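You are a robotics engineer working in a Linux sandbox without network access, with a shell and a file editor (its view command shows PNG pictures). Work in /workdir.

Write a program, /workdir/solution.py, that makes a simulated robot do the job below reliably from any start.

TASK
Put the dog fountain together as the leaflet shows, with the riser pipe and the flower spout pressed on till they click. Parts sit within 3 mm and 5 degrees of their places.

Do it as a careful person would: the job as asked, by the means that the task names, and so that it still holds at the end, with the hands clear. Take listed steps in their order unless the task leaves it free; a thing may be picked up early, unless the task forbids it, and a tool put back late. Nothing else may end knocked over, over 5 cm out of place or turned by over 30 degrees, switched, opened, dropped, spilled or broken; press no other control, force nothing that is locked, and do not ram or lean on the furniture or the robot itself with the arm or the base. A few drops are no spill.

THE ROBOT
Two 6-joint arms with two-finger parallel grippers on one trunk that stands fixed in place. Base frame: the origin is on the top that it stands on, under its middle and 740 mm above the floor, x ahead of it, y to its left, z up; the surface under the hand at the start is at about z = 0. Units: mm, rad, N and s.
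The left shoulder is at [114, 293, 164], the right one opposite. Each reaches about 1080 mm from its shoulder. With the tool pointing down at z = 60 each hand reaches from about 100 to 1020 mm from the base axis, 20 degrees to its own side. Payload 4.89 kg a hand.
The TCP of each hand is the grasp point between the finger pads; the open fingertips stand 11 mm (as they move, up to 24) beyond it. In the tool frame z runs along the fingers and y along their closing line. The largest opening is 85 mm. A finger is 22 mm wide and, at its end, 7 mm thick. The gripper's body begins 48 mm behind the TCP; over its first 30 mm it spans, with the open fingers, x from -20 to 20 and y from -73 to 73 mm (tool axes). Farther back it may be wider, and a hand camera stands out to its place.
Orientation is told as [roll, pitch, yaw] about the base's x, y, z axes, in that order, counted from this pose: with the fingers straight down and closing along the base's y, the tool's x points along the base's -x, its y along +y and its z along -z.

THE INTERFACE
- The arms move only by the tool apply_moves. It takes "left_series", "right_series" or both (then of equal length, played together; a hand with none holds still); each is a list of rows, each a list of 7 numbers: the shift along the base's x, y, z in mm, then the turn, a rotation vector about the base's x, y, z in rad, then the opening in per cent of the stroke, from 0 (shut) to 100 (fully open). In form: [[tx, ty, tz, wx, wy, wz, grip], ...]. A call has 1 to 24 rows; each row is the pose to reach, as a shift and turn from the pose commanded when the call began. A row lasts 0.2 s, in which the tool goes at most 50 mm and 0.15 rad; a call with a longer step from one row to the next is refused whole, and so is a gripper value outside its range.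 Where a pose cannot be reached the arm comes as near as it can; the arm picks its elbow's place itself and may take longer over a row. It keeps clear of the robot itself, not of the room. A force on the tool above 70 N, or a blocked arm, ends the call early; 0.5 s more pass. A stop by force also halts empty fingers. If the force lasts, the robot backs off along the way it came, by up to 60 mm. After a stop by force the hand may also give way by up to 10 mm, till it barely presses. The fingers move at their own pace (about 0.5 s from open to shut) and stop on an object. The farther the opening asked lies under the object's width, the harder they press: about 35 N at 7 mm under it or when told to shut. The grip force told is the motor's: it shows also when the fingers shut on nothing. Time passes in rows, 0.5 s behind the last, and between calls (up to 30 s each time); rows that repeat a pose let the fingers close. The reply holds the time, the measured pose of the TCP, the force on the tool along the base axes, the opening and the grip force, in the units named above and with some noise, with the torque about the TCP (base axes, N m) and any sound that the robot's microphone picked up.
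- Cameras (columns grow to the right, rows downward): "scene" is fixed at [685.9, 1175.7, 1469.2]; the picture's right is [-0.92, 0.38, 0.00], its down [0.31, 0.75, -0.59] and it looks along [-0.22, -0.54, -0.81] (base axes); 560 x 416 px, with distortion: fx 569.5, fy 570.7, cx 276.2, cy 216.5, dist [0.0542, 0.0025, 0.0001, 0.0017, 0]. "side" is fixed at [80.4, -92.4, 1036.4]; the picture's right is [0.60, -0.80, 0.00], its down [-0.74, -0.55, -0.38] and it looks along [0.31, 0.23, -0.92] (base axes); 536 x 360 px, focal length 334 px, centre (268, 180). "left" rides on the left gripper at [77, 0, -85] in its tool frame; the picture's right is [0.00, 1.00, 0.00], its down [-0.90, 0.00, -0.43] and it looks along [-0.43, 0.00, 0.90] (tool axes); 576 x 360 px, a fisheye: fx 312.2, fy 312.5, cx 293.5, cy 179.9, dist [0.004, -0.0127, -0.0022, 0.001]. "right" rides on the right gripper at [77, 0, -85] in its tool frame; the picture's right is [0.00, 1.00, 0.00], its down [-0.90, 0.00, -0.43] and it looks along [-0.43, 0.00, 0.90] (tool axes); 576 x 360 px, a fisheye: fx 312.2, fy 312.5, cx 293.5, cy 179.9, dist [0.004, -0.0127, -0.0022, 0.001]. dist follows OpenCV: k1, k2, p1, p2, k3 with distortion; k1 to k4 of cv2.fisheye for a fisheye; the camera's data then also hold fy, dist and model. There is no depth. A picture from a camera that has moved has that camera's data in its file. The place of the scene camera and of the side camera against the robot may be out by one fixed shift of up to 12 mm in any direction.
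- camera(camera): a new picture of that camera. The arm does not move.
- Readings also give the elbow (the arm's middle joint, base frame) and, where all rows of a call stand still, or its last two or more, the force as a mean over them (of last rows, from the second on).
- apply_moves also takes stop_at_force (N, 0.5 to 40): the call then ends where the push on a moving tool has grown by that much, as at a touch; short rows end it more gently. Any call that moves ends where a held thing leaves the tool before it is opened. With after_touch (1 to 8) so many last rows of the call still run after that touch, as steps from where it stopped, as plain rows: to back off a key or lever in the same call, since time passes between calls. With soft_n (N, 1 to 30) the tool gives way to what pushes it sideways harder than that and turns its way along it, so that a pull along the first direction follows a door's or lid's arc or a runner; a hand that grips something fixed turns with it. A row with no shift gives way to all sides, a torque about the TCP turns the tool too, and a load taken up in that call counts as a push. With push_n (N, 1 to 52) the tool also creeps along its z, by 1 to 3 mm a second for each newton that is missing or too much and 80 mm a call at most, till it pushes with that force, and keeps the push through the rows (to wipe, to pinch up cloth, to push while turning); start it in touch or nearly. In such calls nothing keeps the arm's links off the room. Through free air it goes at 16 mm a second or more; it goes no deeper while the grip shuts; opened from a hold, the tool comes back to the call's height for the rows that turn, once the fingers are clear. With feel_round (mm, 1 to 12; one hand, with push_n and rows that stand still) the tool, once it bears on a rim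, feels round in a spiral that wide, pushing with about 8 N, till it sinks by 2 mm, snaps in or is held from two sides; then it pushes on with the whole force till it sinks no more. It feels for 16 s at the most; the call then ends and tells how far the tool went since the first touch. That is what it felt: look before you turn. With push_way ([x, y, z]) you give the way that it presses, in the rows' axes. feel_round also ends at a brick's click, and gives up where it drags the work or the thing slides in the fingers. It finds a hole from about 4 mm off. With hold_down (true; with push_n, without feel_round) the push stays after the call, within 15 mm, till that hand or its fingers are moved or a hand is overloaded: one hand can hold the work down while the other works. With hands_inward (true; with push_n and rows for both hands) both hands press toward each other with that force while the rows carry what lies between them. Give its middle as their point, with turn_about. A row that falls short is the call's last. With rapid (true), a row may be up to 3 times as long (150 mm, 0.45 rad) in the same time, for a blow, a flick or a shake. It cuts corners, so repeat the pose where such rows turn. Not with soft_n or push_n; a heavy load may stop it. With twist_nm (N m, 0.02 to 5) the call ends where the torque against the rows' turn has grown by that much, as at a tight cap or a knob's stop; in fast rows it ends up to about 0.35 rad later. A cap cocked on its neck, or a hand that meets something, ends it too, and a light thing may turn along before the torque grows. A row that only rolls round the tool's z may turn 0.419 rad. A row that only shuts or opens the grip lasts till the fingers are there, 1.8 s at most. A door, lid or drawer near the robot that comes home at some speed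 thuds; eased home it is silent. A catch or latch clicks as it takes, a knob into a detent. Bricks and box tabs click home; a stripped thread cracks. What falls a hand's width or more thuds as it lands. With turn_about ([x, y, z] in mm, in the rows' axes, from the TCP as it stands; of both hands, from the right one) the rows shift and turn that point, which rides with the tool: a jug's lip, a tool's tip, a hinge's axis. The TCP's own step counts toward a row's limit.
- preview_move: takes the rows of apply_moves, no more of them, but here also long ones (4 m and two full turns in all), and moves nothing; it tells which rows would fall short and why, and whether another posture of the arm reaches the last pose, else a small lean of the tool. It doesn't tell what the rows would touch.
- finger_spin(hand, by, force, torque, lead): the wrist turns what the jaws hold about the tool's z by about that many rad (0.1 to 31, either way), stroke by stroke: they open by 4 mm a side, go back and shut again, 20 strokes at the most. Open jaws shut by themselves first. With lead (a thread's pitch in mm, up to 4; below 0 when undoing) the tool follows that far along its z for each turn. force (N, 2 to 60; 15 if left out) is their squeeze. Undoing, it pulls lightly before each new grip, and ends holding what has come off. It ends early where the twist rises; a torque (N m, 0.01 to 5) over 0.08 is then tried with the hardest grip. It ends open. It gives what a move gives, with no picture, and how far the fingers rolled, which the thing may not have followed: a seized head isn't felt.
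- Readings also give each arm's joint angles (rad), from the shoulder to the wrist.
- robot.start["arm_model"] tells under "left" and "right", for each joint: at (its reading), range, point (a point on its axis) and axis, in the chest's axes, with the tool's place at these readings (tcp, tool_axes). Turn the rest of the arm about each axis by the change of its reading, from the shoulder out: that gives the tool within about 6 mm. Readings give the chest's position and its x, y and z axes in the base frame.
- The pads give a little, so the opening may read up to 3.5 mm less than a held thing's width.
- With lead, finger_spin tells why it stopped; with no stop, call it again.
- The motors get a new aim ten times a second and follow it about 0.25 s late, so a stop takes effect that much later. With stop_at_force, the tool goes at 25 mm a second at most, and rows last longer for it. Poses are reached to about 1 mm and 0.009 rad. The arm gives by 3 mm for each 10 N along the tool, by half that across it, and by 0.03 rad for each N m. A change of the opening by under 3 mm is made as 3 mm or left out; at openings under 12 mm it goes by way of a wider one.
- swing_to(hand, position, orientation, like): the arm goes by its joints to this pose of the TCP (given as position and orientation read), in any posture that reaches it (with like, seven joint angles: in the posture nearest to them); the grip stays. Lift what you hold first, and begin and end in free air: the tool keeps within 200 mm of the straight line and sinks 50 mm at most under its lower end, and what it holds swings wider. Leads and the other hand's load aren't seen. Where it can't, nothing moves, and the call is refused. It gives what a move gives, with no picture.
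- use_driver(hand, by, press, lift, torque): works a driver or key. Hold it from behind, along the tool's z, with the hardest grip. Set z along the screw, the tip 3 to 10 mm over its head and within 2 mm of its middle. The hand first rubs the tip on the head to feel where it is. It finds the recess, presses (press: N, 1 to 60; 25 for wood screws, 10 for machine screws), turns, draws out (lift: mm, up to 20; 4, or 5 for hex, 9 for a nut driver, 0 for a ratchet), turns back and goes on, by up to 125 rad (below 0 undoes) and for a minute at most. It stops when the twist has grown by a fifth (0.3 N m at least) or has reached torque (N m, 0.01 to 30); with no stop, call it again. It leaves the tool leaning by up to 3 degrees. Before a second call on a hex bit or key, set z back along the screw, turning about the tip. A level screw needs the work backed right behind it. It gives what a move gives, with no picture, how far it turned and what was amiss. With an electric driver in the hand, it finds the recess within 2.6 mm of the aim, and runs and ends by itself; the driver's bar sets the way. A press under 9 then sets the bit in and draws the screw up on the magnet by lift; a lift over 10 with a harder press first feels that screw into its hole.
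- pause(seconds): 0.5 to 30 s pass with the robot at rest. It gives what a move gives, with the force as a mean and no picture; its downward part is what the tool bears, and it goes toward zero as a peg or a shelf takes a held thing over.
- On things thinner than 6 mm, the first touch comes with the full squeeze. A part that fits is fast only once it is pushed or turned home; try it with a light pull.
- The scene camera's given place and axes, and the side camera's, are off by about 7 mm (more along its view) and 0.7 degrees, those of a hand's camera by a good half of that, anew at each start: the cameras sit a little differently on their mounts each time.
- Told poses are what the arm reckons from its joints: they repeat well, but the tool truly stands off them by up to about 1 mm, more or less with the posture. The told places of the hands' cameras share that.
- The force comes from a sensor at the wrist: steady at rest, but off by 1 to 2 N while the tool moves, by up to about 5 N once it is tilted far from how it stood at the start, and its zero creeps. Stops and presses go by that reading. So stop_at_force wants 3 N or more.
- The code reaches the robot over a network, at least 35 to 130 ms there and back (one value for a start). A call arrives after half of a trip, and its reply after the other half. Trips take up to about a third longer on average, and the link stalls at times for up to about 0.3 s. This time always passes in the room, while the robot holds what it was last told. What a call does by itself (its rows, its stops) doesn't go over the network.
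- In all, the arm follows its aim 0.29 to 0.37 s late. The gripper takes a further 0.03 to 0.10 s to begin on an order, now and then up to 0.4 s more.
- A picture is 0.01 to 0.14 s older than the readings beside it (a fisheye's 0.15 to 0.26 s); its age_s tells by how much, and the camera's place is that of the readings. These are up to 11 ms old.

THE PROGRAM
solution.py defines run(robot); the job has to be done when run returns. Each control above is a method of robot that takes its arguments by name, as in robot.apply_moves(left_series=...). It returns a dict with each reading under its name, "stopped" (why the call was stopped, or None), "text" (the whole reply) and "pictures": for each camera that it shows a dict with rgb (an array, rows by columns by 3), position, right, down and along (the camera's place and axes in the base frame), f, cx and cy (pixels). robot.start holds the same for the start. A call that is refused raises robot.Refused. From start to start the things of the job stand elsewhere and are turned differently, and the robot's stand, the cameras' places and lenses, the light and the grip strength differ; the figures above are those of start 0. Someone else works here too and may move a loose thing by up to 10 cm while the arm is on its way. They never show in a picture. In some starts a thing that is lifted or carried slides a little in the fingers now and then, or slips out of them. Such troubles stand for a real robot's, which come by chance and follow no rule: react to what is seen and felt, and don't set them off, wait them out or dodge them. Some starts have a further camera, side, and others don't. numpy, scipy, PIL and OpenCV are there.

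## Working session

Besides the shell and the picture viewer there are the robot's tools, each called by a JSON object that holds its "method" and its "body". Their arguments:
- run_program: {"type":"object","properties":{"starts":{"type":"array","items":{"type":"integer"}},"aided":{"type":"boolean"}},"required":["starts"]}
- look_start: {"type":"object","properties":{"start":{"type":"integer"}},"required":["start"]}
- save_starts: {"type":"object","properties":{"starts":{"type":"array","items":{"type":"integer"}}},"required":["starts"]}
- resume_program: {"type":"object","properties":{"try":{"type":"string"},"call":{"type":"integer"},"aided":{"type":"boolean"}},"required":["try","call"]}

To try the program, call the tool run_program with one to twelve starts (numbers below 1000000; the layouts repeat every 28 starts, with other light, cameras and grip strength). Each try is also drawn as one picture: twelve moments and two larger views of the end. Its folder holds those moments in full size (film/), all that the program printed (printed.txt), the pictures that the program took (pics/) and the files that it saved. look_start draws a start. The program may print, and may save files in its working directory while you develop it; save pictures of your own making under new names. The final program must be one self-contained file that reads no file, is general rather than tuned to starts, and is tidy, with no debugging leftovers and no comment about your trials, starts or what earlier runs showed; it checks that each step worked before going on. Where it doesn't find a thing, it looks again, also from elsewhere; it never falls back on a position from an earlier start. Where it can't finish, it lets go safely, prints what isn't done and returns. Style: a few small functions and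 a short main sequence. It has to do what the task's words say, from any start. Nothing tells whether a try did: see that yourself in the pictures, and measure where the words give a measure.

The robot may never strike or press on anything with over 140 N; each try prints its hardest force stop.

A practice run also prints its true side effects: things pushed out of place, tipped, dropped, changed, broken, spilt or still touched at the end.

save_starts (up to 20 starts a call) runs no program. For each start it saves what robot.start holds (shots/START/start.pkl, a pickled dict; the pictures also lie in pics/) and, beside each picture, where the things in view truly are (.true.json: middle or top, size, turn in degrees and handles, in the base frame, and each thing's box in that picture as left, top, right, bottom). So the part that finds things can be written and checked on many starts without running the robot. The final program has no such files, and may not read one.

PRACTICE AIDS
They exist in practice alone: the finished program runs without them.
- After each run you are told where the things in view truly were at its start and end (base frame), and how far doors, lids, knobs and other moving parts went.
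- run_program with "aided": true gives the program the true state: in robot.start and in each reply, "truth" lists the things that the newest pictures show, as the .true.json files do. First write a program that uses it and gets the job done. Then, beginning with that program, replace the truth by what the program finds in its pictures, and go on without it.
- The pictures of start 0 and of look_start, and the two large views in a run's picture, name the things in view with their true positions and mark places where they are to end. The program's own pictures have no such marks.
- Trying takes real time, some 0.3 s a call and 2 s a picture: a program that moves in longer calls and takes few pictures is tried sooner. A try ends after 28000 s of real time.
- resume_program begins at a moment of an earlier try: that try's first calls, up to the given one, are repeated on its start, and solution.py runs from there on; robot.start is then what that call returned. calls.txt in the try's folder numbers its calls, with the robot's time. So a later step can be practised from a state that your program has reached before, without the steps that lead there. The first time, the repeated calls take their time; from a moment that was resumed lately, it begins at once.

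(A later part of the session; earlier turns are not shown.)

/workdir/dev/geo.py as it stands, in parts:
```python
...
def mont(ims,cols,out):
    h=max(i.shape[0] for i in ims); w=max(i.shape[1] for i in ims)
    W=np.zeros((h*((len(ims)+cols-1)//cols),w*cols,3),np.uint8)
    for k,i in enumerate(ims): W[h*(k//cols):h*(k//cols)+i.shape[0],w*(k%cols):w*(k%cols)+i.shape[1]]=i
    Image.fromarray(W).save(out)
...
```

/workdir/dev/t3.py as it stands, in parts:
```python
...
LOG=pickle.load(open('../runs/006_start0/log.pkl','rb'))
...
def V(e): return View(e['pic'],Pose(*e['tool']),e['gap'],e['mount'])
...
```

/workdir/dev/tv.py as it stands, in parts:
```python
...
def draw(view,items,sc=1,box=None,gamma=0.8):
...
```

```bash
cd /workdir/dev; cat p2_vision.py
```

```text
# ---------------------------------------------------------------- seeing

Outline = namedtuple("Outline", "points outward along colour")
Matches = namedtuple("Matches", "points pixels normals found")
Sighting = namedtuple("Sighting", "pose quality")

ON_TABLE = np.array([20, 20, 0, 0, 0, 0.3])           # how far a fit may move a pose, along and about each axis
IN_FINGERS = np.array([8, 0.5, 8, 0.005, 0.15, 0.01])
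MOUNT_PLAY = np.array([6, 6, 6, 0.012, 0.012, 0.012])


def finger_reach(gap):
    """How far the fingertips stand beyond the TCP at this opening."""
    return np.sqrt(57.15 ** 2 - (gap / 2 - 5.2) ** 2) - 32.9


def finger_boxes(gap, margin):
    """The lowest and highest corners of boxes round the pads, fingers and links, in the tool's frame."""
    tip, pad = finger_reach(gap), gap / 2
    boxes = np.array([[(-11, pad, tip - 38), (11, pad + 9, tip)], [(-12, pad, tip - 38), (12, pad + 20, tip - 10)],
                      [(-20, pad + 2, -60), (20, pad + 36, tip - 30)]]) + [[-margin], [margin]]
    return np.concatenate([boxes, np.sort(boxes * (1, -1, 1), axis=1)])


def behind_boxes(points, eye, boxes):
    ends = (boxes[:, :, None] - eye) / (points - eye + 1e-9)
    first, last = ends.min(1).max(-1), ends.max(1).min(-1)
    return ((first < last) & (first < 1) & (last > 0)).any(0)


def hidden(points, eye, solids):
    """Which points lie behind one of the upright cylinders."""
    rays = eye - points
    result = np.zeros(len(points), bool)
    for radius, low, high in solids:
        ends = (np.array([[low + 0.6], [high - 0.6]]) - points[:, 2]) / (rays[:, 2] + 1e-9)
        first, last = np.maximum(ends.min(0), 0), np.minimum(ends.max(0), 1)
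        nearest = -(points * rays)[:, :2].sum(1) / ((rays[:, :2] ** 2).sum(1) + 1e-9)
        closest = points + np.clip(nearest, first, last)[:, None] * rays
        result |= (first < last) & (np.hypot(closest[:, 0], closest[:, 1]) < radius - 0.6)
    return result


def outline(part, eye):
    """The points of the part's edges that an eye sees, all in the part's frame."""
    pieces = [edge(eye) for edge in part.edges]
    columns = [np.concatenate([piece[k] for piece in pieces]) for k in range(3)]
    columns.append(np.concatenate([np.tile(piece[3], (len(piece[0]), 1)) for piece in pieces]))
    shown = ~hidden(columns[0], eye, part.solids)
    return Outline(*(column[shown] for column in columns))


def sample(image, pixels):
    flat = pixels.reshape(len(pixels), -1, 2).astype(np.float32)
    return cv2.remap(image, flat, None, cv2.INTER_LINEAR).reshape(pixels.shape[:-1] + image.shape[2:])


class View:
    """A picture from a hand's fisheye camera, with the place of the tool that took it."""

    def __init__(self, picture, tool, gap, mount):
        self.lens, self.tool, self.gap, self.mount = picture, tool, gap, mount
        self.image = cv2.GaussianBlur(np.asarray(picture["rgb"], np.float32) / 255, (0, 0), 0.8)
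        axes = Rotation.from_matrix(np.array([picture[key] for key in ("right", "down", "along")]).T)
        self.told = Pose(axes.as_matrix(), np.array(picture["position"], float))
        self.screens = []  # (pose, solids) of things that stand in the way

    @property
    def camera(self):
        return self.told.nudged(self.mount, self.told.rot)

    def project(self, points):
        local = self.camera.inverse()(points)
        off_axis = np.hypot(local[..., 0], local[..., 1]) + 1e-9
        angle = np.arctan2(off_axis, local[..., 2])
        scale = angle * np.polyval([*self.lens["dist"][::-1], 1], angle ** 2) / off_axis
        focal, centre = (self.lens["f"], self.lens["fy"]), (self.lens["cx"], self.lens["cy"])
        return local[..., :2] * scale[..., None] * focal + centre

    def frames(self, pixels):
        return np.all((pixels > 4) & (pixels < np.array(self.image.shape[1::-1]) - 5), axis=-1)

    def shows(self, points):
        """Which points lie in the picture and behind neither the fingers nor a screen."""
        eye, into = self.camera.pos, self.tool.inverse()
        boxes = finger_boxes(self.gap, 0.5 if self.mount.any() else 9)
        result = self.frames(self.project(points)) & ~behind_boxes(into(points), into(eye), boxes)
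        for pose, solids in self.screens:
            result &= ~hidden(pose.inverse()(points), pose.inverse()(eye), solids)
        return result

    def edges(self, part, pose):
        """The part's outline with its pixels and their outward normals."""
        seen = outline(part, pose.inverse()(self.camera.pos))
        pixels, ahead, outside = self.project(pose(seen.points + np.stack([0 * seen.along, seen.along, seen.outward]) / 2))
        normals = unit((ahead - pixels)[:, ::-1] * (1, -1))
        normals *= np.where((normals * (outside - pixels)).sum(1) < 0, -1, 1)[:, None]
        return seen, pixels, normals

    def contrast(self, inner, outer, colour):
        """How much more of an edge's colour there is at the inner pixels, for the light there."""
        a, b = sample(self.image, inner), sample(self.image, outer)
        return ((a - b) * colour[:, None]).sum(-1), (a + b).mean(-1) / 2 + 0.1


def match(part, pose, view, window):
    """Looks for each point of the outline along its normal, up to window pixels away."""
    seen, pixels, normals = view.edges(part, pose)
    shown = view.shows(pose(seen.points))
    if not shown.any():
        return Matches(np.zeros((0, 3)), np.zeros((0, 2)), np.zeros((0, 2)), np.zeros(0, bool))
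    pixels, normals = pixels[shown], normals[shown]
    steps = np.arange(-window - 0.5, window + 0.6, 0.5)
    probes = pixels[:, None] + steps[:, None] * normals[:, None]
    step, light = view.contrast(probes - normals[:, None], probes + normals[:, None], seen.colour[shown])
    before, at, after = step[:, :-2], step[:, 1:-1], step[:, 2:]
    strength = at / light[:, 1:-1] * ((at >= before) & (at > after))
    rows = np.arange(len(pixels))
    best = rows, np.argmax(np.tanh(strength / 0.2) * np.exp(-0.5 * (steps[1:-1] / window) ** 2), axis=1)
    bend = np.minimum(before[best] - 2 * at[best] + after[best], -1e-9)
    offset = steps[1:-1][best[1]] + np.clip(0.25 * (before[best] - after[best]) / bend, -0.5, 0.5)
    return Matches(seen.points[shown], pixels + offset[:, None] * normals, normals, strength[best] > 0.025)


def misses(matches, pose, view):
    """How many pixels each matched point lies off its edge."""
    off = ((view.project(pose(matches.points)) - matches.pixels) * matches.normals).sum(1)
    return off[matches.found]


def solve(residuals, values, play, scale):
    """A few robust Gauss-Newton steps on values that are expected to lie within play of zero."""
    free = np.diag(play)[play > 0]
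    for _ in range(3):
        now = residuals(values)
        slopes = np.array([(residuals(values + 1e-4 * step) - now) / 1e-4 for step in free])
        weighted = slopes / (1 + (now / scale) ** 2) / (2 * scale) ** 2
        pull = weighted @ now + (values[play > 0] / play[play > 0])
        values = values - np.linalg.solve(weighted @ slopes.T + np.eye(len(free)), pull) @ free
    return values


def quality(part, pose, view):
    """The share of the visible outline that lies on an edge in the picture."""
    matches = match(part, pose, view, 2)
    return (np.abs(misses(matches, pose, view)) < 1.1).sum() / max(len(matches.found), 20)


def fit(part, guess, view, play=ON_TABLE, axes=np.eye(3), windows=(6, 4, 2.5, 2)):
    """Moves the guessed pose till the part's outline lies on the edges in the picture."""
    play = play * [1, 1, 1, 1, 1, part.period > 0]
    twist = np.zeros(6)
    for window in windows:
        matches = match(part, guess.nudged(twist, axes), view, window)
        twist = solve(lambda t: misses(matches, guess.nudged(t, axes), view), twist, play, window / 5)
    pose = guess.nudged(twist, axes)
    return Sighting(pose, quality(part, pose, view))


def rough_scores(part, pose, view, shifts):
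    """How well the picture agrees with the part's outline at each of many shifts of a pose."""
    seen, pixels, normals = view.edges(part, pose)
    some = slice(None, None, max(1, len(pixels) // 45))
    probes = pixels[some, None] + view.project(pose.pos + shifts) - view.project(pose.pos)
    across = 1.5 * normals[some, None]
    step, light = view.contrast(probes - across, probes + across, seen.colour[some])
    shown = view.frames(probes) & view.shows(pose(seen.points[some]))[:, None]
    return (np.tanh(step / light / 0.15) * shown).sum(0) / np.maximum(shown.sum(0), 0.7 * len(probes))


def search(part, view, centre, reach, z=0.0):
    """The likeliest places of the upright part within reach of a point, best first."""
    pitch = np.clip((view.camera.pos[2] - z) / 130, 1, 3)
    shifts = np.mgrid[-6:6, -6:6, 0:1].reshape(3, -1).T * pitch
    spans = [np.arange(-np.ceil(half / pitch / 12), half / pitch / 12 + 0.5) for half in np.broadcast_to(reach, 2)]
    tiles = np.stack(np.meshgrid(*spans, [0]), -1).reshape(-1, 3) * 12 * pitch + [centre[0], centre[1], z]
    ranked = []
    for tile in tiles[view.shows(tiles)]:
        for yaw in np.arange(0, part.period or 0.1, np.pi / 18):
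            scores = rough_scores(part, upright(*tile, yaw), view, shifts)
            ranked.append((scores.max(), *(tile + shifts[scores.argmax()]), yaw))
    guesses = []
    for _, *place in sorted(ranked, reverse=True):
        if len(guesses) < 6 and all(apart(place, other) > 10 for other in guesses):
            guesses.append(place)
    sightings = [fit(part, upright(*place), view, windows=(4, 2.5, 2)) for place in guesses]
    return sorted(sightings, key=lambda sighting: -sighting.quality)


def fit_mount(views, basin):
    """Finds how the camera truly sits on the hand from several views of the basin."""
    def residuals(values):
        for view in views:
            view.mount = values[:6]
        return np.concatenate([misses(m, basin.nudged(values[6:]), view) for m, view in zip(matches, views)])

    values = np.r_[views[0].mount, np.zeros(6)]
    for window in (24, 14, 8, 4, 2.5, 2):
        matches = [match(BASIN, basin.nudged(values[6:]), view, window) for view in views]
        values = solve(residuals, values, np.r_[MOUNT_PLAY, 20, 20, 0, 0, 0, 0], window / 5)
        residuals(values)
    return values[:6], basin.nudged(values[6:])
```

```bash
cd /workdir/dev; cat p3_arm.py; cat exp1.py
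```

```text
# ---------------------------------------------------------------- moving

DOWN = np.diag([-1.0, 1.0, -1.0])
OPEN = 85.0
FREE_RADIUS = 270.0  # from an arm's base: outside it the upright hand is clear of the arm


def hand_rot(yaw, lean=0.0):
    """Fingers down; a lean about their closing line raises the camera, then a turn about the vertical."""
    return Rotation.from_euler("yz", [lean, yaw]).as_matrix() @ DOWN


class Arm:
    """One arm with its camera. A stance is (x, y, z, yaw, lean) of its TCP."""

    def __init__(self, robot, side):
        self.robot, self.side, self.reply = robot, side, robot.start
        self.base = np.add(robot.start["arm_model"][side]["point"][0], robot.start["chest position"])[:2]
        self.opening = OPEN
        self.mount = np.zeros(6)

    def reading(self, name):
        return np.array(self.reply[f"{self.side}_{name}"], float)

    @property
    def tool(self):
        return Pose(Rotation.from_euler("xyz", self.reading("orientation")).as_matrix() @ DOWN, self.reading("position"))

    @property
    def stance(self):
        tool = self.tool
        return np.array([*tool.pos, tool.yaw, np.arcsin(tool.rot[2, 0])])

    @property
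    def gap(self):
        return float(self.reading("finger_gap"))

    def series(self, stances):
        tool = self.tool
        rows = [[*(stance[:3] - tool.pos), *Rotation.from_matrix(hand_rot(*stance[3:]) @ tool.rot.T).as_rotvec(),
                 100 * self.opening / OPEN] for stance in stances]
        return {f"{self.side}_series": np.array(rows).tolist()}

    def stay(self, rows=2, **options):
        """Rows that stand still: the fingers move, or the tool pushes by itself."""
        self.reply = self.robot.apply_moves(
            **{f"{self.side}_series": [[0, 0, 0, 0, 0, 0, 100 * self.opening / OPEN]] * rows}, **options)
        return self.reply

    def set_fingers(self, opening):
        self.opening = float(np.clip(opening, 0, OPEN))
        self.stay(3)

    def follow(self, path, speed=42.0, **options):
        """Goes along a list of stances with a soft start and stop. Tells whether it went all the way."""
        path = np.array([self.stance, *path], float)
        steps = np.diff(path, axis=0)
        cost = np.maximum(np.linalg.norm(steps[:, :3], axis=1) / speed, np.linalg.norm(steps[:, 3:], axis=1) / 0.135)
        marks = np.r_[0, np.cumsum(cost + 1e-6)]
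        pace = np.ones(int(np.ceil(marks[-1])) + 1)
        pace[[0, -1]] = 0.5
        due = np.cumsum(pace) / pace.sum() * marks[-1]
        stances = np.array([np.interp(due, marks, column) for column in path.T]).T
        for batch in np.array_split(stances, np.ceil(len(stances) / 20)):
            self.reply = self.robot.apply_moves(**self.series([*batch, batch[-1]]), **options)
            if self.reply["stopped"] or np.linalg.norm(self.tool.pos - batch[-1, :3]) > 6:
                return False
        return True

    def settle(self, stance):
        """Takes out what is left of the way to a stance."""
        for _ in range(2):
            miss = self.stance - stance
            if np.abs(miss[:3]).max() > 0.25 or np.abs(miss[3:]).max() > 0.004:
                self.follow([stance])

    def route(self, goal, height):
        """Up to a height, round the arm's base at a safe distance, and down to the goal."""
        ends = np.array([self.stance, goal], float)
        offsets = ends[:, :2] - self.base
        radii = np.maximum(np.linalg.norm(offsets, axis=1), FREE_RADIUS)
        bearings = np.arctan2(offsets[:, 1], offsets[:, 0])
        heights = np.maximum(ends[:, 2], height)
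        across = np.linspace(*np.c_[radii, bearings, heights, ends[:, 3:]], 9)
        across[:, :2] = self.base + across[:, :1] * np.c_[np.cos(across[:, 1]), np.sin(across[:, 1])]
        return [*across, ends[1]]

    def travel(self, goal, height=160.0):
        return self.follow(self.route(goal, height))

    def reaches(self, path):
        return "fall short" not in self.robot.preview_move(**self.series(np.array(path, float)))["text"]

    def look(self):
        picture = self.robot.camera(camera=self.side)["pictures"][self.side]
        return View(picture, self.tool, self.gap, self.mount)

import pickle
np.set_printoptions(suppress=True,precision=2,linewidth=200)
LOG=[]
def note(A,tag):
    r=A.reply
    extra=[l for l in r['text'].split('\n') if not any(l.startswith(k) for k in ('left_','right_','chest','clock','left joints','right joints'))]
    print(f'{tag:22s} t={r["clock"]} tool',A.tool.pos,'gap',A.gap,'grip',A.reading('grasp_force'),'F',A.reading('ft_force'),r['stopped'],extra)
def tru(A,name):
    for t in TR[0]:
        if name in t['name']: print('      truth',t['name'],t['centre'],t['yaw'],t['tilt'],t['foot_top_z'])
def shot(A,tag,items=()):
    v=A.look(); LOG.append(dict(tag=tag,pic=v.lens,tool=tuple(v.tool),gap=A.gap,mount=A.mount.copy(),items=[(p.name,tuple(q)) for p,q in items]))
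    pickle.dump(LOG,open('log.pkl','wb')); return v
def calib(A,c):
    vs=[]
    for dx,dy,z,yaw,lean in [(0,0,175,0,0),(0,30,175,-1.3,0),(50,-70,190,0,0.4),(0,70,175,0,0),(0,-30,175,1.3,0)]:
        A.travel([c[0]+dx,c[1]+dy,z,yaw,lean]); vs.append(shot(A,'calib'))
    A.mount,b=fit_mount(vs,upright(*c[:2])); print('mount',A.mount*[1,1,1,1e3,1e3,1e3],b.pos,[round(quality(BASIN,b,v),2) for v in vs])
    return b
def pick(A,part,c,yaw,opening,pre=14):
    z=part.tips+finger_reach(part.width)
    A.opening=OPEN; A.travel([c[0],c[1],z+65,yaw,0]); v=shot(A,'hover '+part.name)
    s=search(part,v,c,20)[0]; print('seen',part.name,s.pose.pos,s.pose.yaw,s.quality)
    if part.period: yaw=yaw+wrap(s.pose.yaw-yaw,part.period)
    g=np.array([*s.pose.pos[:2],z,yaw,0]); A.opening=min(85,part.width+pre)
    A.follow([g+[0,0,40,0,0]]); A.follow([g],stop_at_force=6); A.settle(g); note(A,'down')
    A.set_fingers(opening); note(A,'closed')
    v=shot(A,'closed '+part.name,[(part,s.pose)]); s2=fit(part,s.pose,v); held=A.tool.inverse()@s2.pose; print('held',held.pos,s2.quality)
    A.follow([g+[0,0,90,0,0]]); note(A,'lifted')
    v=shot(A,'lifted '+part.name,[(part,A.tool@held)]); s3=fit(part,A.tool@held,v,IN_FINGERS,A.tool.rot); print('held lifted',(A.tool.inverse()@s3.pose).pos,s3.pose.tilt,s3.quality); tru(A,part.name)
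    return held
def over(A,part,held,c,yaw,zs):
    for z in zs:
        off=hand_rot(yaw)@held.pos; g=np.array([c[0]-off[0],c[1]-off[1],z-off[2],yaw,0])
        if z==zs[0]: A.travel(g,g[2])
        else: A.follow([g])
        A.settle(g); v=shot(A,f'over {part.name} {z}',[(part,A.tool@held)])
        s3=fit(part,A.tool@held,v,IN_FINGERS,A.tool.rot); print('held over',z,(A.tool.inverse()@s3.pose).pos,round(s3.pose.tilt,3),s3.quality)
    return g
def down(A,part,held,dz,force):
    A.follow([A.stance-[0,0,dz,0,0]],stop_at_force=force); note(A,f'down {force}'); print('      foot',(A.tool@held).pos)
def leave(A,part,c):
    A.set_fingers(part.width+10); note(A,'released'); A.follow([A.stance+[0,0,65,0,0]]); A.set_fingers(85); v=shot(A,'after '+part.name); tru(A,part.name); tru(A,'basin'); return v
TR=[[]]
def run(robot):
    cam=robot.camera
    def camera(**k):
        r=cam(**k); TR[0]=r.get('truth',[]); return r
    robot.camera=camera
    L,R=Arm(robot,'left'),Arm(robot,'right')
    T={}
    for t in robot.start['truth']: T.setdefault(t['name'],[]).append(np.array(t['centre']))
    for A,y in ((L,560),(R,-320)):
        A.follow([A.stance*[1,1,0,1,1]+[0,0,340,0,0]]); A.travel([400,y,320,0,0])
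    bR=calib(R,T['fountain basin'][0]); R.travel([400,-320,300,0,0])
    bL=calib(L,T['fountain basin'][0])
    held=pick(L,PUMP,T['cordless pump'][0],0.5,0); over(L,PUMP,held,bL.pos,0,[125,35]); down(L,PUMP,held,35,6); v=leave(L,PUMP,bL.pos)
    p=search(PUMP,v,bL.pos,5,6)[0]; print('pump at',p.pose.pos-bL.pos,p.quality)
    held=pick(L,SLEEVE,T['foam sleeve'][0],0,53); over(L,SLEEVE,held,p.pose.pos,0,[125,55]); down(L,SLEEVE,held,45,6); v=leave(L,SLEEVE,bL.pos)
    L.travel([400,560,300,0,0])
    c=bR.pos+(p.pose.pos-bL.pos)
    held=pick(R,RISER,T['riser pipe'][0],0,0); over(R,RISER,held,c,0,[125,62]); down(R,RISER,held,32,5); down(R,RISER,held,12,15); down(R,RISER,held,12,15); v=leave(R,RISER,bL.pos)
    R.travel([400,-320,300,0,0])
    held=pick(L,PLATE,T['filter plate'][0],0.3,0); y=L.stance[3]
    over(L,PLATE,held,p.pose.pos,0,[125]); down(L,PLATE,held,90,6); v=leave(L,PLATE,bL.pos)
    pl=search(PLATE,v,bL.pos,5,44)[0]; pl=fit(PLATE,pl.pose,v,np.array([5,5,5,.05,.05,.1])); print('plate at',pl.pose.pos-bL.pos,pl.pose.yaw,pl.pose.tilt,pl.quality)
    for k,c in enumerate(T['carbon filter']):
        pk=[pl.pose([s*POCKET,0,3]) for s in (1,-1)]; pk=sorted(pk,key=lambda q:-q[1])[k]
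        held=pick(L,FILTER,c,0,0)
        yaw=np.arctan2(*(pl.pose.pos-pk)[1::-1])
        over(L,FILTER,held,pk,yaw,[125,70]); down(L,FILTER,held,30,6); leave(L,FILTER,pk)
    L.travel([400,560,300,0,0])
    c=bR.pos+(p.pose.pos-bL.pos)
    held=pick(R,DISH,T['drinking dish'][0],0,0); over(R,DISH,held,c,0,[125]); down(R,DISH,held,65,6); leave(R,DISH,c)
    held=pick(R,FLOWER,T['flower spout'][0],0,0); over(R,FLOWER,held,c,0,[140,115]); down(R,FLOWER,held,30,5); down(R,FLOWER,held,12,15); down(R,FLOWER,held,12,15); leave(R,FLOWER,c)
    R.travel([400,-320,300,0,0])
```

```bash
cd /workdir/dev; cat tv.py t3.py t4.py mont.py geo.py; ls /workdir /workdir/runs /workdir/shots/0 /workdir/shots/0/pics; nproc; free -g
```

```text
exec(open('/workdir/dev/p1_models.py').read()); exec(open('/workdir/dev/p2_vision.py').read())
import geo,time,pickle
from PIL import Image
np.set_printoptions(suppress=True,precision=3,linewidth=200)
CAMT=Pose(np.array([[0,1,0],[-0.9023,0,-0.4311],[-0.4311,0,0.9023]]).T,np.array([77.,0,-85]))
def mk(p,mount,gap=85):
    R,P=geo.camRP(p); return View(p,Pose(R,P)@CAMT.inverse(),gap,np.array(mount,float))
def draw(view,items,sc=1,box=None,gamma=0.8):
    im=np.asarray(view.lens['rgb']); im=(255*(im/255.)**gamma).astype(np.uint8)
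    im=cv2.resize(im,None,fx=sc,fy=sc,interpolation=cv2.INTER_CUBIC)
    for part,pose in items:
        m=match(part,pose,view,2)
        if not len(m.points): continue
        u=view.project(pose(m.points)); good=m.found&(abs(((u-m.pixels)*m.normals).sum(1))<1.1)
        for q,g in zip(u,good): cv2.circle(im,tuple(((q+.5)*sc*8-4).astype(int).tolist()),int(8*max(.6,sc*.4)),(0,255,0) if g else (255,0,0),-1,shift=3)
    if box is not None:
        c=(view.project(box[0])*sc).astype(int); h=int(box[1]*sc); im=np.pad(im,((h,h),(h,h),(0,0)))[max(c[1],0):max(c[1],0)+2*h,max(c[0],0):max(c[0],0)+2*h]
    return np.ascontiguousarray(im[::-1,::-1])
if __name__=='__main__':
    V=geo.views('../runs/004_start0'); M={}
    for side in ('left','right'):
        vs=[mk(v,np.zeros(6)) for v in V if v['side']==side and v['tag']=='basin']
        t=time.time(); s=search(BASIN,vs[4],(300,150),100); print([(q.pose.pos,round(q.quality,2)) for q in s[:3]],time.time()-t)
        M[side],b=fit_mount(vs,s[0].pose); print(M[side],b.pos,[round(quality(BASIN,b,v),2) for v in vs],time.time()-t)
    P=dict(sleeve=(SLEEVE,(403,575)),pump=(PUMP,(284,578)),plate=(PLATE,(295,385)),dish=(DISH,(298,-91)),filter=(FILTER,(452,-31)),riser=(RISER,(375,-235)),flower=(FLOWER,(477,-250)),basin=(BASIN,(298,142)))
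    ims=[];last=None
    for v in V:
        part,c=P[v['tag']]; w=mk(v,M[v['side']]); t=time.time()
        s=search(part,w,np.array(c)+7,30)
        print(v['tag'],v['side'],s[0].pose.pos[:2]-c,'%.1f'%np.degrees(s[0].pose.yaw),[round(float(q.quality),2) for q in s[:3]],'%.1fs'%(time.time()-t))
        if v['tag']!=last: ims.append(draw(w,[(part,s[0].pose)]))
        last=v['tag']
    geo.mont(ims,3,'/tmp/a.png')
from tv import *
import sys
LOG=pickle.load(open('../runs/006_start0/log.pkl','rb'))
PARTS={p.name:p for p in (BASIN,PUMP,SLEEVE,RISER,PLATE,FILTER,DISH,FLOWER)}
def V(e): return View(e['pic'],Pose(*e['tool']),e['gap'],e['mount'])
if __name__=='__main__':
    print([(i,e['tag']) for i,e in enumerate(LOG)])
    ims=[]
    for i,e in enumerate(LOG):
        if e['tag'] in ('closed pump','over pump 35','after pump','over foam sleeve 55','over riser pipe 62','after filter plate','closed carbon filter','over carbon filter 70','over flower spout 115','after flower spout','over filter plate 125','over drinking dish 125') and len(ims)<12 and not (e['tag'].find('carbon')>=0 and i>41):
            ims.append(draw(V(e),[(PARTS[n],Pose(*q)) for n,q in e['items']]))
    geo.mont(ims,3,'/tmp/a.png')
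from t3 import *
ims=[]
for i,e in enumerate(LOG):
    if not e['items']: continue
    v=V(e); part=PARTS[e['items'][0][0]]; g=Pose(*e['items'][0][1])
    if e['tag'].startswith('closed'):
        s=fit(part,g,v); held=v.tool.inverse()@s.pose; print(part.name,'table',held.pos,round(s.quality,2))
    s=fit(part,v.tool@held,v,IN_FINGERS,v.tool.rot); h=v.tool.inverse()@s.pose
    s2=fit(part,v.tool@held,v,np.array([0.3,.5,8,.005,.02,.01]),v.tool.rot); h2=v.tool.inverse()@s2.pose
    print('   ',e['tag'][:6],h.pos-held.pos,Rotation.from_matrix(h.rot@held.rot.T).as_rotvec()*57.3,round(s.quality,2),'|',h2.pos-held.pos,round(s2.quality,2))
    if e['tag'].startswith('over') and not LOG[i+1]['tag'].startswith('over'): ims.append(draw(v,[(part,s.pose)],2,(v.tool([0,0,25]),100)))
geo.mont(ims,4,'/tmp/a.png')
import sys
from PIL import Image
# usage: mont.py out cols scale rot files...
out=sys.argv[1]; cols=int(sys.argv[2]); sc=float(sys.argv[3]); rot=int(sys.argv[4]); fs=sys.argv[5:]
ims=[Image.open(f).convert('RGB').rotate(rot,expand=True) for f in fs]
ims=[m.resize((int(m.width*sc),int(m.height*sc)),Image.LANCZOS) for m in ims]
w=max(m.width for m in ims); h=max(m.height for m in ims)
W=Image.new('RGB',(w*cols,h*((len(ims)+cols-1)//cols)))
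for i,m in enumerate(ims): W.paste(m,(w*(i%cols),h*(i//cols)))
W.save(out)
import numpy as np, cv2, json, glob, os
from scipy.spatial.transform import Rotation as Rot
from PIL import Image
def load(f):
    d=json.load(open(f.replace('.png','.json'))); d['rgb']=np.array(Image.open(f).convert('RGB')); d['name']=os.path.basename(f); return d
def camRP(p,corr=None):
    R=np.array([p['right'],p['down'],p['along']],float).T; R=Rot.from_matrix(R).as_matrix(); P=np.array(p['position'],float)
    if corr is not None:
        P=P+R@corr[:3]; R=R@Rot.from_rotvec(corr[3:6]).as_matrix()
    return R,P
def proj(p,X,corr=None):
    R,P=camRP(p,corr); q=(np.asarray(X,float)-P)@R
    r=np.hypot(q[...,0],q[...,1])+1e-9; t=np.arctan2(r,q[...,2]); k=p['dist']; t2=t*t
    td=t*(1+t2*(k[0]+t2*(k[1]+t2*(k[2]+t2*k[3]))))/r
    fs=1; dx=dy=0
    if corr is not None and len(corr)>6: fs=1+corr[6]; dx,dy=corr[7:9]
    return np.stack([p['f']*fs*q[...,0]*td+p['cx']+dx,p['fy']*fs*q[...,1]*td+p['cy']+dy],-1)
def circ(c,r,z,n=72):
    a=np.linspace(0,2*np.pi,n,endpoint=False)
    return np.stack([c[0]+r*np.cos(a),c[1]+r*np.sin(a),np.full(n,float(z))],1)
def crop(p,X,half,sc,corr=None,gamma=1):
    u=proj(p,X,corr); M=np.array([[-sc,0,sc*(half+u[0])],[0,-sc,sc*(half+u[1])]])
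    im=cv2.warpAffine(p['rgb'],M,(int(2*half*sc),)*2,flags=cv2.INTER_CUBIC)
    return (255*(im/255.)**gamma).astype(np.uint8),M
def mont(ims,cols,out):
    h=max(i.shape[0] for i in ims); w=max(i.shape[1] for i in ims)
    W=np.zeros((h*((len(ims)+cols-1)//cols),w*cols,3),np.uint8)
    for k,i in enumerate(ims): W[h*(k//cols):h*(k//cols)+i.shape[0],w*(k%cols):w*(k%cols)+i.shape[1]]=i
    Image.fromarray(W).save(out)
def views(run):
    fs=[f for f in sorted(glob.glob(run+'/pics/*.png')) if not os.path.basename(f).startswith('000')]
    tags=[l.split()[1:3] for l in open(run+'/printed.txt') if l.startswith('VIEW')]
    assert len(fs)==len(tags)
    return [dict(load(f),tag=t[0],side=t[1]) for f,t in zip(fs,tags)]
/workdir:
dev
pics
runs
shots
solution.py
start0
tt.py
tt2.py

/workdir/runs:
003_start0
004_start0
005_start0
006_start0
007_start0

/workdir/shots/0:
pics
start.pkl

/workdir/shots/0/pics:
000_left.json
000_left.png
000_left.true.json
000_right.json
000_right.png
000_right.true.json
000_scene.json
000_scene.png
000_scene.true.json
000_side.json
000_side.png
000_side.true.json
2
               total        used        free      shared  buff/cache   available
Mem:               3           0           3           0           0           3
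Swap:              0           0           0
```

```bash
cd /workdir; cat runs/006_start0/printed.txt | cut -c1-260; cat shots/0/pics/000_scene.true.json | head -c 2500
```

```text
mount [-8.62  3.06 -2.65 -6.06  5.82  3.43] [299.54 141.98   0.  ] [np.float64(0.95), np.float64(1.0), np.float64(0.99), np.float64(0.91), np.float64(0.96)]
mount [-1.67 -3.65  8.03 -1.43 -7.92  3.9 ] [298.08 141.51   0.  ] [np.float64(0.91), np.float64(0.94), np.float64(0.97), np.float64(0.93), np.float64(0.93)]
seen pump [284.37 577.29   0.  ] -0.0 0.7846153846153846
down                   t=54.7 tool [284.7 577.4  34.5] gap 54.5 grip 0.1 F [ 0.  -0.4  0.6] None []
closed                 t=56.2 tool [284.6 577.2  34.8] gap 39.5 grip 34.8 F [-0.1 -0.2  0.4] None []
held [ 0.13 -0.28 34.8 ] 0.8648648648648649
lifted                 t=58.1 tool [284.3 577.1 124.1] gap 39.5 grip 34.1 F [-0.2 -0.6 -1.3] None []
held lifted [ 0.25 -0.53 33.92] 0.030920087538004893 1.0
      truth cordless pump [284.0, 577.0, 110.0] -66.0 0 [89.0, 132.0]
held over 125 [-0.23 -0.35 34.13] 0.026 0.972972972972973
held over 35 [-0.39 -0.32 34.61] 0.065 0.8888888888888888
down 6                 t=71.7 tool [298.1 142.   43.7] gap 39.5 grip 34.5 F [ 0.  -0.5  1.3] stopped in row 3 (left hand): the force on the tool changed by as much as was asked; the commanded pose now lies on the row's line, as far along as the tool got ["stop
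      foot [298.21 141.58   8.9 ]
released               t=73.2 tool [298.1 142.   43.7] gap 50.5 grip 0.0 F [-0.1  0.   0.6] None []
      truth cordless pump [298.0, 142.0, 30.0] -94.0 0 [9.0, 51.0]
      truth fountain basin [298.0, 142.0, 39.0] -91.0 0 [0.0, 78.0]
pump at [0.56 1.38 6.  ] 0.4090909090909091
seen foam sleeve [402.58 573.71   0.  ] -0.0 0.9901960784313726
down                   t=87.6 tool [402.7 573.4  25.7] gap 70.5 grip 0.1 F [ 0.  -0.5  0. ] None []
closed                 t=89.8 tool [402.7 573.4  25.8] gap 54.0 grip 1.5 F [ 0.  -0.4 -0.1] None []
held [-0.62 -0.18 25.8 ] 1.0
lifted                 t=91.7 tool [402.3 574.1 114.3] gap 54.0 grip 0.7 F [ 0.5 -0.1 -0.4] None []
held lifted [-0.55 -0.58 26.71] 0.0029204038443439327 1.0
      truth foam sleeve [403.0, 574.0, 99.0] -104.0 0 [88.0, 110.0]
held over 125 [-0.84 -0.25 27.42] 0.005 0.9861111111111112
held over 55 [-0.53 -0.12 27.58] 0.006 1.0
down 6                 t=104.3 tool [298.1 143.2  36.5] gap 54.0 grip 1.8 F [-0.1 -0.2  1.7] None []
      foot [298.82 143.1   10.7 ]
released               t=105.9 tool [298.1 143.2  36.5] gap 66.0 grip 0.1 F [-0.1  0.   0.5] None []
      truth foam sleeve [298.0, 143.0, 26.0] -105.0 0 [15.0, 37.0]
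      truth fountain basin [298.0, 142.0, 39.0] -91.0 0 [0.0, 78.0]
seen riser pipe [ 375.95 -234.74    0.  ] -0.0 0.9024390243902439
down                   t=122.0 tool [ 376.6 -233.8   54.5] gap 30.0 grip 0.0 F [-0.7  0.   0. ] None []
closed                 t=123.5 tool [ 375.8 -233.4   54.5] gap 15.5 grip 34.9 F [-0.8  0.4 -0.1] None []
held [ 0.47 -0.27 54.5 ] 0.7241379310344828
lifted                 t=125.5 tool [ 375.5 -234.8  144.2] gap 15.5 grip 35.1 F [-0.3  0.  -0.2] None []
held lifted [-0.37  0.   56.44] 0.002058105626942378 1.0
      truth riser pipe [375.0, -235.0, 123.0] 147.0 1 [89.0, 156.0]
held over 125 [-0.1  -0.18 55.72] 0.005 1.0
held over 62 [ 0.25 -0.05 55.53] 0.006 0.9333333333333333
down 5                 t=138.3 tool [300.  143.   94.7] gap 15.5 grip 34.5 F [-1.2 -0.2  1.4] stopped in row 2 (right hand): the force on the tool changed by as much as was asked; the commanded pose now lies on the row's line, as far along as the tool got ["st
      foot [299.81 142.95  40.2 ]
down 15                t=139.5 tool [300.2 143.3  93.8] gap 15.5 grip 34.6 F [-0.7 -0.3 -0.4] stopped in row 3 (right hand): the force on the tool changed by as much as was asked; the commanded pose now lies on the row's line, as far along as the tool got ['he
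      foot [300.01 143.03  39.3 ]
down 15                t=140.8 tool [300.1 143.5  93.7] gap 15.5 grip 34.7 F [-0.6 -0.4  1.2] stopped in row 3 (right hand): the force on the tool changed by as much as was asked; the commanded pose now lies on the row's line, as far along as the tool got ["st
      foot [299.91 143.23  39.2 ]
released               t=142.4 tool [300.1 143.4  93.7] gap 26.5 grip 0.1 F [-0.6  0.   0. ] None []
      truth riser pipe [299.0, 143.0, 72.0] 149.0 0 [39.0, 105.0]
      truth fountain basin [298.0, 142.0, 39.0] -91.0 0 [0.0, 78.0]
seen filter plate [295.31 384.62   0.  ] 1.9175500337689113 1.0
down                   t=160.2 tool [294.6 384.4  41.6] gap 46.0 grip 0.0 F [-0.2 -0.5  0.7] None ["left hand out of reach, approached as far as the arm can: row 1 (row 1: the arm would meet the robot's body; short by 6.0 mm and 0.0 rad)"]
closed                 t=161.8 tool [294.6 384.3  41.7] gap 32.0 grip 34.6 F [ 0.  -0.6  0.2] None []
held [-0.2   0.72 41.7 ] 0.8674698795180723
lifted                 t=163.5 tool [295.2 384.7 120.5] gap 32.0 grip 35.2 F [-0.2 -0.5 -1.1] None []
held lifted [-0.36  0.68 41.96] 0.004483913035764825 0.927710843373494
      truth filter plate [295.0, 385.0, 90.0] -70.0 0 [78.0, 102.0]
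held over 125 [ 0.41 -0.   41.62] 0.012 0.9212121212121213
down 6                 t=174.2 tool [298.1 143.   86.5] gap 32.0 grip 34.0 F [ 0.1 -0.8  0.8] stopped in row 4 (left hand): the force on the tool changed by as much as was asked; the commanded pose now lies on the row's line, as far along as the tool got ["sto
      foot [298.51 143.89  44.81]
released               t=175.8 tool [298.  143.1  86.5] gap 42.0 grip 0.1 F [-0.3 -0.6  0.5] None []
      truth filter plate [298.0, 143.0, 56.0] 0.0 0 [45.0, 67.0]
      truth fountain basin [298.0, 142.0, 39.0] -91.0 0 [0.0, 78.0]
plate at [ 0.03  1.77 44.32] -0.008231827409153054 0.013211344984321936 0.8064516129032258
seen carbon filter [480.22 181.21   0.  ] 0.14177592375712927 0.88
down                   t=188.9 tool [481.2 181.3  25.7] gap 80.0 grip 0.1 F [ 0.  -0.7 -0.2] None []
closed                 t=190.4 tool [481.2 181.3  25.9] gap 66.0 grip 34.5 F [-0.2 -0.6 -0.1] None []
held [ 1.19 -0.52 25.9 ] 0.578125
lifted                 t=192.4 tool [479.6 180.7 115.4] gap 66.0 grip 34.4 F [-0.4 -0.6 -0.8] None []
held lifted [-0.52 -0.5  27.12] 0.02227670620742078 0.7384615384615385
      truth carbon filter [479.0, 181.0, 98.0] 8.0 1 [89.0, 107.0]
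      truth carbon filter [452.0, -31.0, 9.0] 23.0 0 [0.0, 17.0]
held over 125 [-0.85 -0.37 27.29] 0.026 0.6461538461538462
held over 70 [-1.17 -0.75 27.62] 0.037 0.696969696969697
down 6                 t=204.0 tool [248.1 143.5  81.6] gap 66.0 grip 35.1 F [-0.2 -0.1  1.4] stopped in row 2 (left hand): the force on the tool changed by as much as was asked; the commanded pose now lies on the row's line, as far along as the tool got ["sto
      foot [247.04 143.03  55.69]
released               t=205.6 tool [247.1 143.7  81.4] gap 76.0 grip 0.1 F [-0.1 -0.5  0. ] None []
      truth carbon filter [247.0, 144.0, 60.0] 0.0 10 [48.0, 72.0]
      truth carbon filter [452.0, -31.0, 9.0] 23.0 0 [0.0, 17.0]
      truth fountain basin [298.0, 142.0, 39.0] -91.0 0 [0.0, 78.0]
seen carbon filter [451.38 -31.45   0.  ] 0.3902099801841435 0.87
down                   t=216.5 tool [451.5 -31.4  25.5] gap 80.0 grip 0.1 F [-0.2 -0.8 -0.3] None []
closed                 t=218.1 tool [451.5 -31.4  26. ] gap 66.0 grip 34.8 F [-0.8 -0.6  2.6] None []
held [ 0.3  -0.22 26.  ] 0.5230769230769231
lifted                 t=220.0 tool [451.4 -31.3 114.9] gap 66.0 grip 34.3 F [ 0.2 -0.5 -0.9] None []
held lifted [-1.39  0.01 27.9 ] 0.016556505132911053 0.803030303030303
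      truth carbon filter [247.0, 144.0, 60.0] 0.0 10 [48.0, 72.0]
      truth carbon filter [452.0, -31.0, 97.0] 23.0 1 [88.0, 106.0]
held over 125 [-0.43  0.03 27.69] 0.013 0.6615384615384615
held over 70 [-1.15  0.05 28.7 ] 0.011 0.6818181818181818
down 6                 t=233.1 tool [373.6 120.7 118.7] gap 66.0 grip 34.8 F [ 0.  -0.2 -0.1] None []
      foot [373.95 120.54  92.7 ]
released               t=234.7 tool [373.6 120.7 118.6] gap 76.0 grip 0.1 F [-0.2 -0.2 -0.2] None []
      truth carbon filter [247.0, 144.0, 60.0] 0.0 10 [48.0, 72.0]
      truth carbon filter [356.0, 131.0, 64.0] 162.0 0 [55.0, 72.0]
      truth fountain basin [298.0, 142.0, 39.0] -91.0 0 [0.0, 78.0]
seen drinking dish [298.89 -91.21   0.  ] -0.0 1.0
down                   t=255.5 tool [298.3 -91.9  30.5] gap 46.0 grip 0.0 F [-0.9 -0.1  0.4] None []
closed                 t=257.1 tool [298.3 -91.7  30.5] gap 32.0 grip 35.2 F [-0.9  0.   0.2] None []
held [-0.37  0.23 30.5 ] 0.8571428571428571
lifted                 t=259.0 tool [299.2 -90.6 120.2] gap 32.0 grip 34.7 F [-0.9 -0.3 -2.3] None []
held lifted [-0.13 -0.08 30.75] 0.005482399883126902 0.974025974025974
      truth drinking dish [299.0, -91.0, 100.0] -90.0 0 [88.0, 112.0]
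held over 125 [-0.16 -0.11 30.74] 0.003 0.881578947368421
down 6                 t=265.1 tool [299.6 142.4 102.6] gap 32.0 grip 34.5 F [-0.9  0.1 -1.9] stopped in row 3 (right hand): the force on the tool changed by as much as was asked; the commanded pose now lies on the row's line, as far along as the tool got ["st
      foot [299.97 142.63  72.1 ]
released               t=266.6 tool [299.6 142.4 102.5] gap 42.5 grip 0.0 F [-1.1  0.2  0.2] None []
      truth drinking dish [299.0, 142.0, 83.0] -90.0 0 [72.0, 94.0]
      truth fountain basin [298.0, 142.0, 39.0] -91.0 0 [0.0, 78.0]
seen flower spout [ 478.04 -250.37    0.  ] 0.6124522996042278 0.9625
down                   t=281.1 tool [ 478.6 -250.7   36.6] gap 57.2 grip 0.1 F [-0.9 -0.1  0.2] None []
closed                 t=282.7 tool [ 478.6 -250.6   36.7] gap 43.5 grip 34.4 F [-1.   0.1  0.6] None []
held [ 0.56  0.55 36.7 ] 0.847457627118644
lifted                 t=284.6 tool [ 477.6 -250.5  125.8] gap 43.5 grip 34.7 F [-1.1  0.   0. ] None []
held lifted [ 3.8   0.39 33.44] 0.013030720750192225 0.8813559322033898
      truth flower spout [476.0, -250.0, 106.0] -145.0 0 [89.0, 122.0]
held over 140 [ 2.46  0.07 34.66] 0.002 0.9152542372881356
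held over 115 [ 2.15  0.14 35.45] 0.014 0.9166666666666666
down 5                 t=297.2 tool [301.2 143.  133.1] gap 43.5 grip 34.1 F [-1.3 -0.3  1.6] stopped in row 2 (right hand): the force on the tool changed by as much as was asked; the commanded pose now lies on the row's line, as far along as the tool got ["st
      foot [300.57 143.56  96.4 ]
down 15                t=298.6 tool [301.  143.  131.9] gap 43.5 grip 34.3 F [-1.1 -1.2 -0.3] stopped in row 3 (right hand): the force on the tool changed by as much as was asked; the commanded pose now lies on the row's line, as far along as the tool got ['he
      foot [300.37 143.45  95.2 ]
down 15                t=299.9 tool [301.  143.2 131.8] gap 43.5 grip 34.4 F [-0.9 -0.1  1.5] stopped in row 3 (right hand): the force on the tool changed by as much as was asked; the commanded pose now lies on the row's line, as far along as the tool got ["st
      foot [300.37 143.65  95.1 ]
released               t=301.2 tool [301.  143.2 131.8] gap 53.5 grip 0.1 F [-0.8  0.2  0.5] None []
      truth flower spout [299.0, 143.0, 112.0] -120.0 0 [95.0, 128.0]
      truth fountain basin [298.0, 142.0, 39.0] -91.0 0 [0.0, 78.0]
{"time_s": 0.0, "things": [{"name": "fountain basin", "centre": [298.0, 142.0, 39.0], "size": [196.0, 196.0, 78.0], "yaw": -91.0, "tilt": 0, "foot_top_z": [0.0, 78.0], "box": [235, 174, 293, 224]}, {"name": "cordless pump", "centre": [284.0, 578.0, 21.0], "size": [40.0, 40.0, 42.0], "yaw": -66.0, "tilt": 0, "foot_top_z": [0.0, 42.0], "box": [320, 314, 335, 332]}, {"name": "foam sleeve", "centre": [403.0, 575.0, 11.0], "size": [56.0, 56.0, 22.0], "yaw": -102.0, "tilt": 0, "foot_top_z": [0.0, 22.0], "box": [278, 326, 299, 349]}, {"name": "filter plate", "centre": [295.0, 385.0, 11.0], "size": [178.0, 178.0, 22.0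], "yaw": -70.0, "tilt": 0, "foot_top_z": [0.0, 22.0], "handles": [[295.0, 385.0, 13.0]], "box": [267, 246, 325, 298]}, {"name": "carbon filter", "centre": [481.0, 182.0, 9.0], "size": [40.0, 66.0, 17.0], "yaw": 8.0, "tilt": 0, "foot_top_z": [0.0, 17.0], "box": [209, 237, 225, 251]}, {"name": "carbon filter", "centre": [452.0, -31.0, 9.0], "size": [40.0, 66.0, 17.0], "yaw": 23.0, "tilt": 0, "foot_top_z": [0.0, 17.0], "box": [191, 177, 212, 197]}, {"name": "drinking dish", "centre": [298.0, -91.0, 11.0], "size": [198.0, 198.0, 22.0], "yaw": -90.0, "tilt": 0, "foot_top_z": [0.0, 22.0], "handles": [[298.0, -91.0, 12.0]], "box": [210, 141, 267, 183]}, {"name": "riser pipe", "centre": [375.0, -235.0, 33.0], "size": [26.0, 26.0, 66.0], "yaw": 145.0, "tilt": 0, "foot_top_z": [0.0, 66.0], "box": [200, 127, 207, 144]}, {"name": "flower spout", "centre": [477.0, -250.0, 17.0], "size": [49.0, 44.0, 33.0], "yaw": -145.0, "tilt": 0, "foot_top_z": [0.0, 33.0], "box": [167, 137, 182, 150]}, {"name": "leaflet", "centre": [639.0, 125.0, 133.0], "size": [420.0, 193.0, 265.0], "yaw": -93.0, "tilt": 0, "foot_top_z": [0.0, 265.0], "box": [110, 141, 209, 310]}, {"name": "clay flowerpot", "centre": [665.0, 730.0, 44.0], "size": [102.0, 99.0, 88.0], "yaw": 180.0, "tilt": 0, "foot_top_z": [0.0, 88.0], "box": [192, 399, 235, 434]}, {"name": "clay flowerpot", "centre": [675.0, -410.0, 44.0], "size": [102.0, 99.0, 88.0], "yaw": 180.0, "tilt": 0, "foot_top_z": [0.0, 88.0], "box": [88, 104, 119, 140]}]}
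```

View /workdir/start0/pics/000_scene.png

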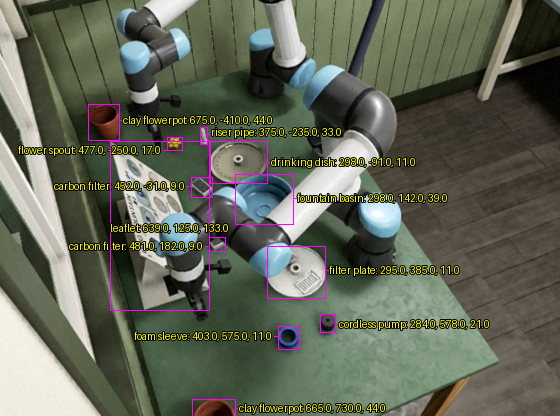

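```bash
cd /workdir/dev; python -c "
from t3 import *
print([(i,e['tag']) for i,e in enumerate(LOG)])
ims=[]
for i,e in enumerate(LOG):
    if 'carbon' in e['tag'] or e['tag']=='after filter plate':
        ims.append(draw(V(e),[]))
geo.mont(ims[:9],3,'/tmp/a.png')
"
```

```text
[(0, 'calib'), (1, 'calib'), (2, 'calib'), (3, 'calib'), (4, 'calib'), (5, 'calib'), (6, 'calib'), (7, 'calib'), (8, 'calib'), (9, 'calib'), (10, 'hover pump'), (11, 'closed pump'), (12, 'lifted pump'), (13, 'over pump 125'), (14, 'over pump 35'), (15, 'after pump'), (16, 'hover foam sleeve'), (17, 'closed foam sleeve'), (18, 'lifted foam sleeve'), (19, 'over foam sleeve 125'), (20, 'over foam sleeve 55'), (21, 'after foam sleeve'), (22, 'hover riser pipe'), (23, 'closed riser pipe'), (24, 'lifted riser pipe'), (25, 'over riser pipe 125'), (26, 'over riser pipe 62'), (27, 'after riser pipe'), (28, 'hover filter plate'), (29, 'closed filter plate'), (30, 'lifted filter plate'), (31, 'over filter plate 125'), (32, 'after filter plate'), (33, 'hover carbon filter'), (34, 'closed carbon filter'), (35, 'lifted carbon filter'), (36, 'over carbon filter 125'), (37, 'over carbon filter 70'), (38, 'after carbon filter'), (39, 'hover carbon filter'), (40, 'closed carbon filter'), (41, 'lifted carbon filter'), (42, 'over carbon filter 125'), (43, 'over carbon filter 70'), (44, 'after carbon filter'), (45, 'hover drinking dish'), (46, 'closed drinking dish'), (47, 'lifted drinking dish'), (48, 'over drinking dish 125'), (49, 'after drinking dish'), (50, 'hover flower spout'), (51, 'closed flower spout'), (52, 'lifted flower spout'), (53, 'over flower spout 140'), (54, 'over flower spout 115'), (55, 'after flower spout')]
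```

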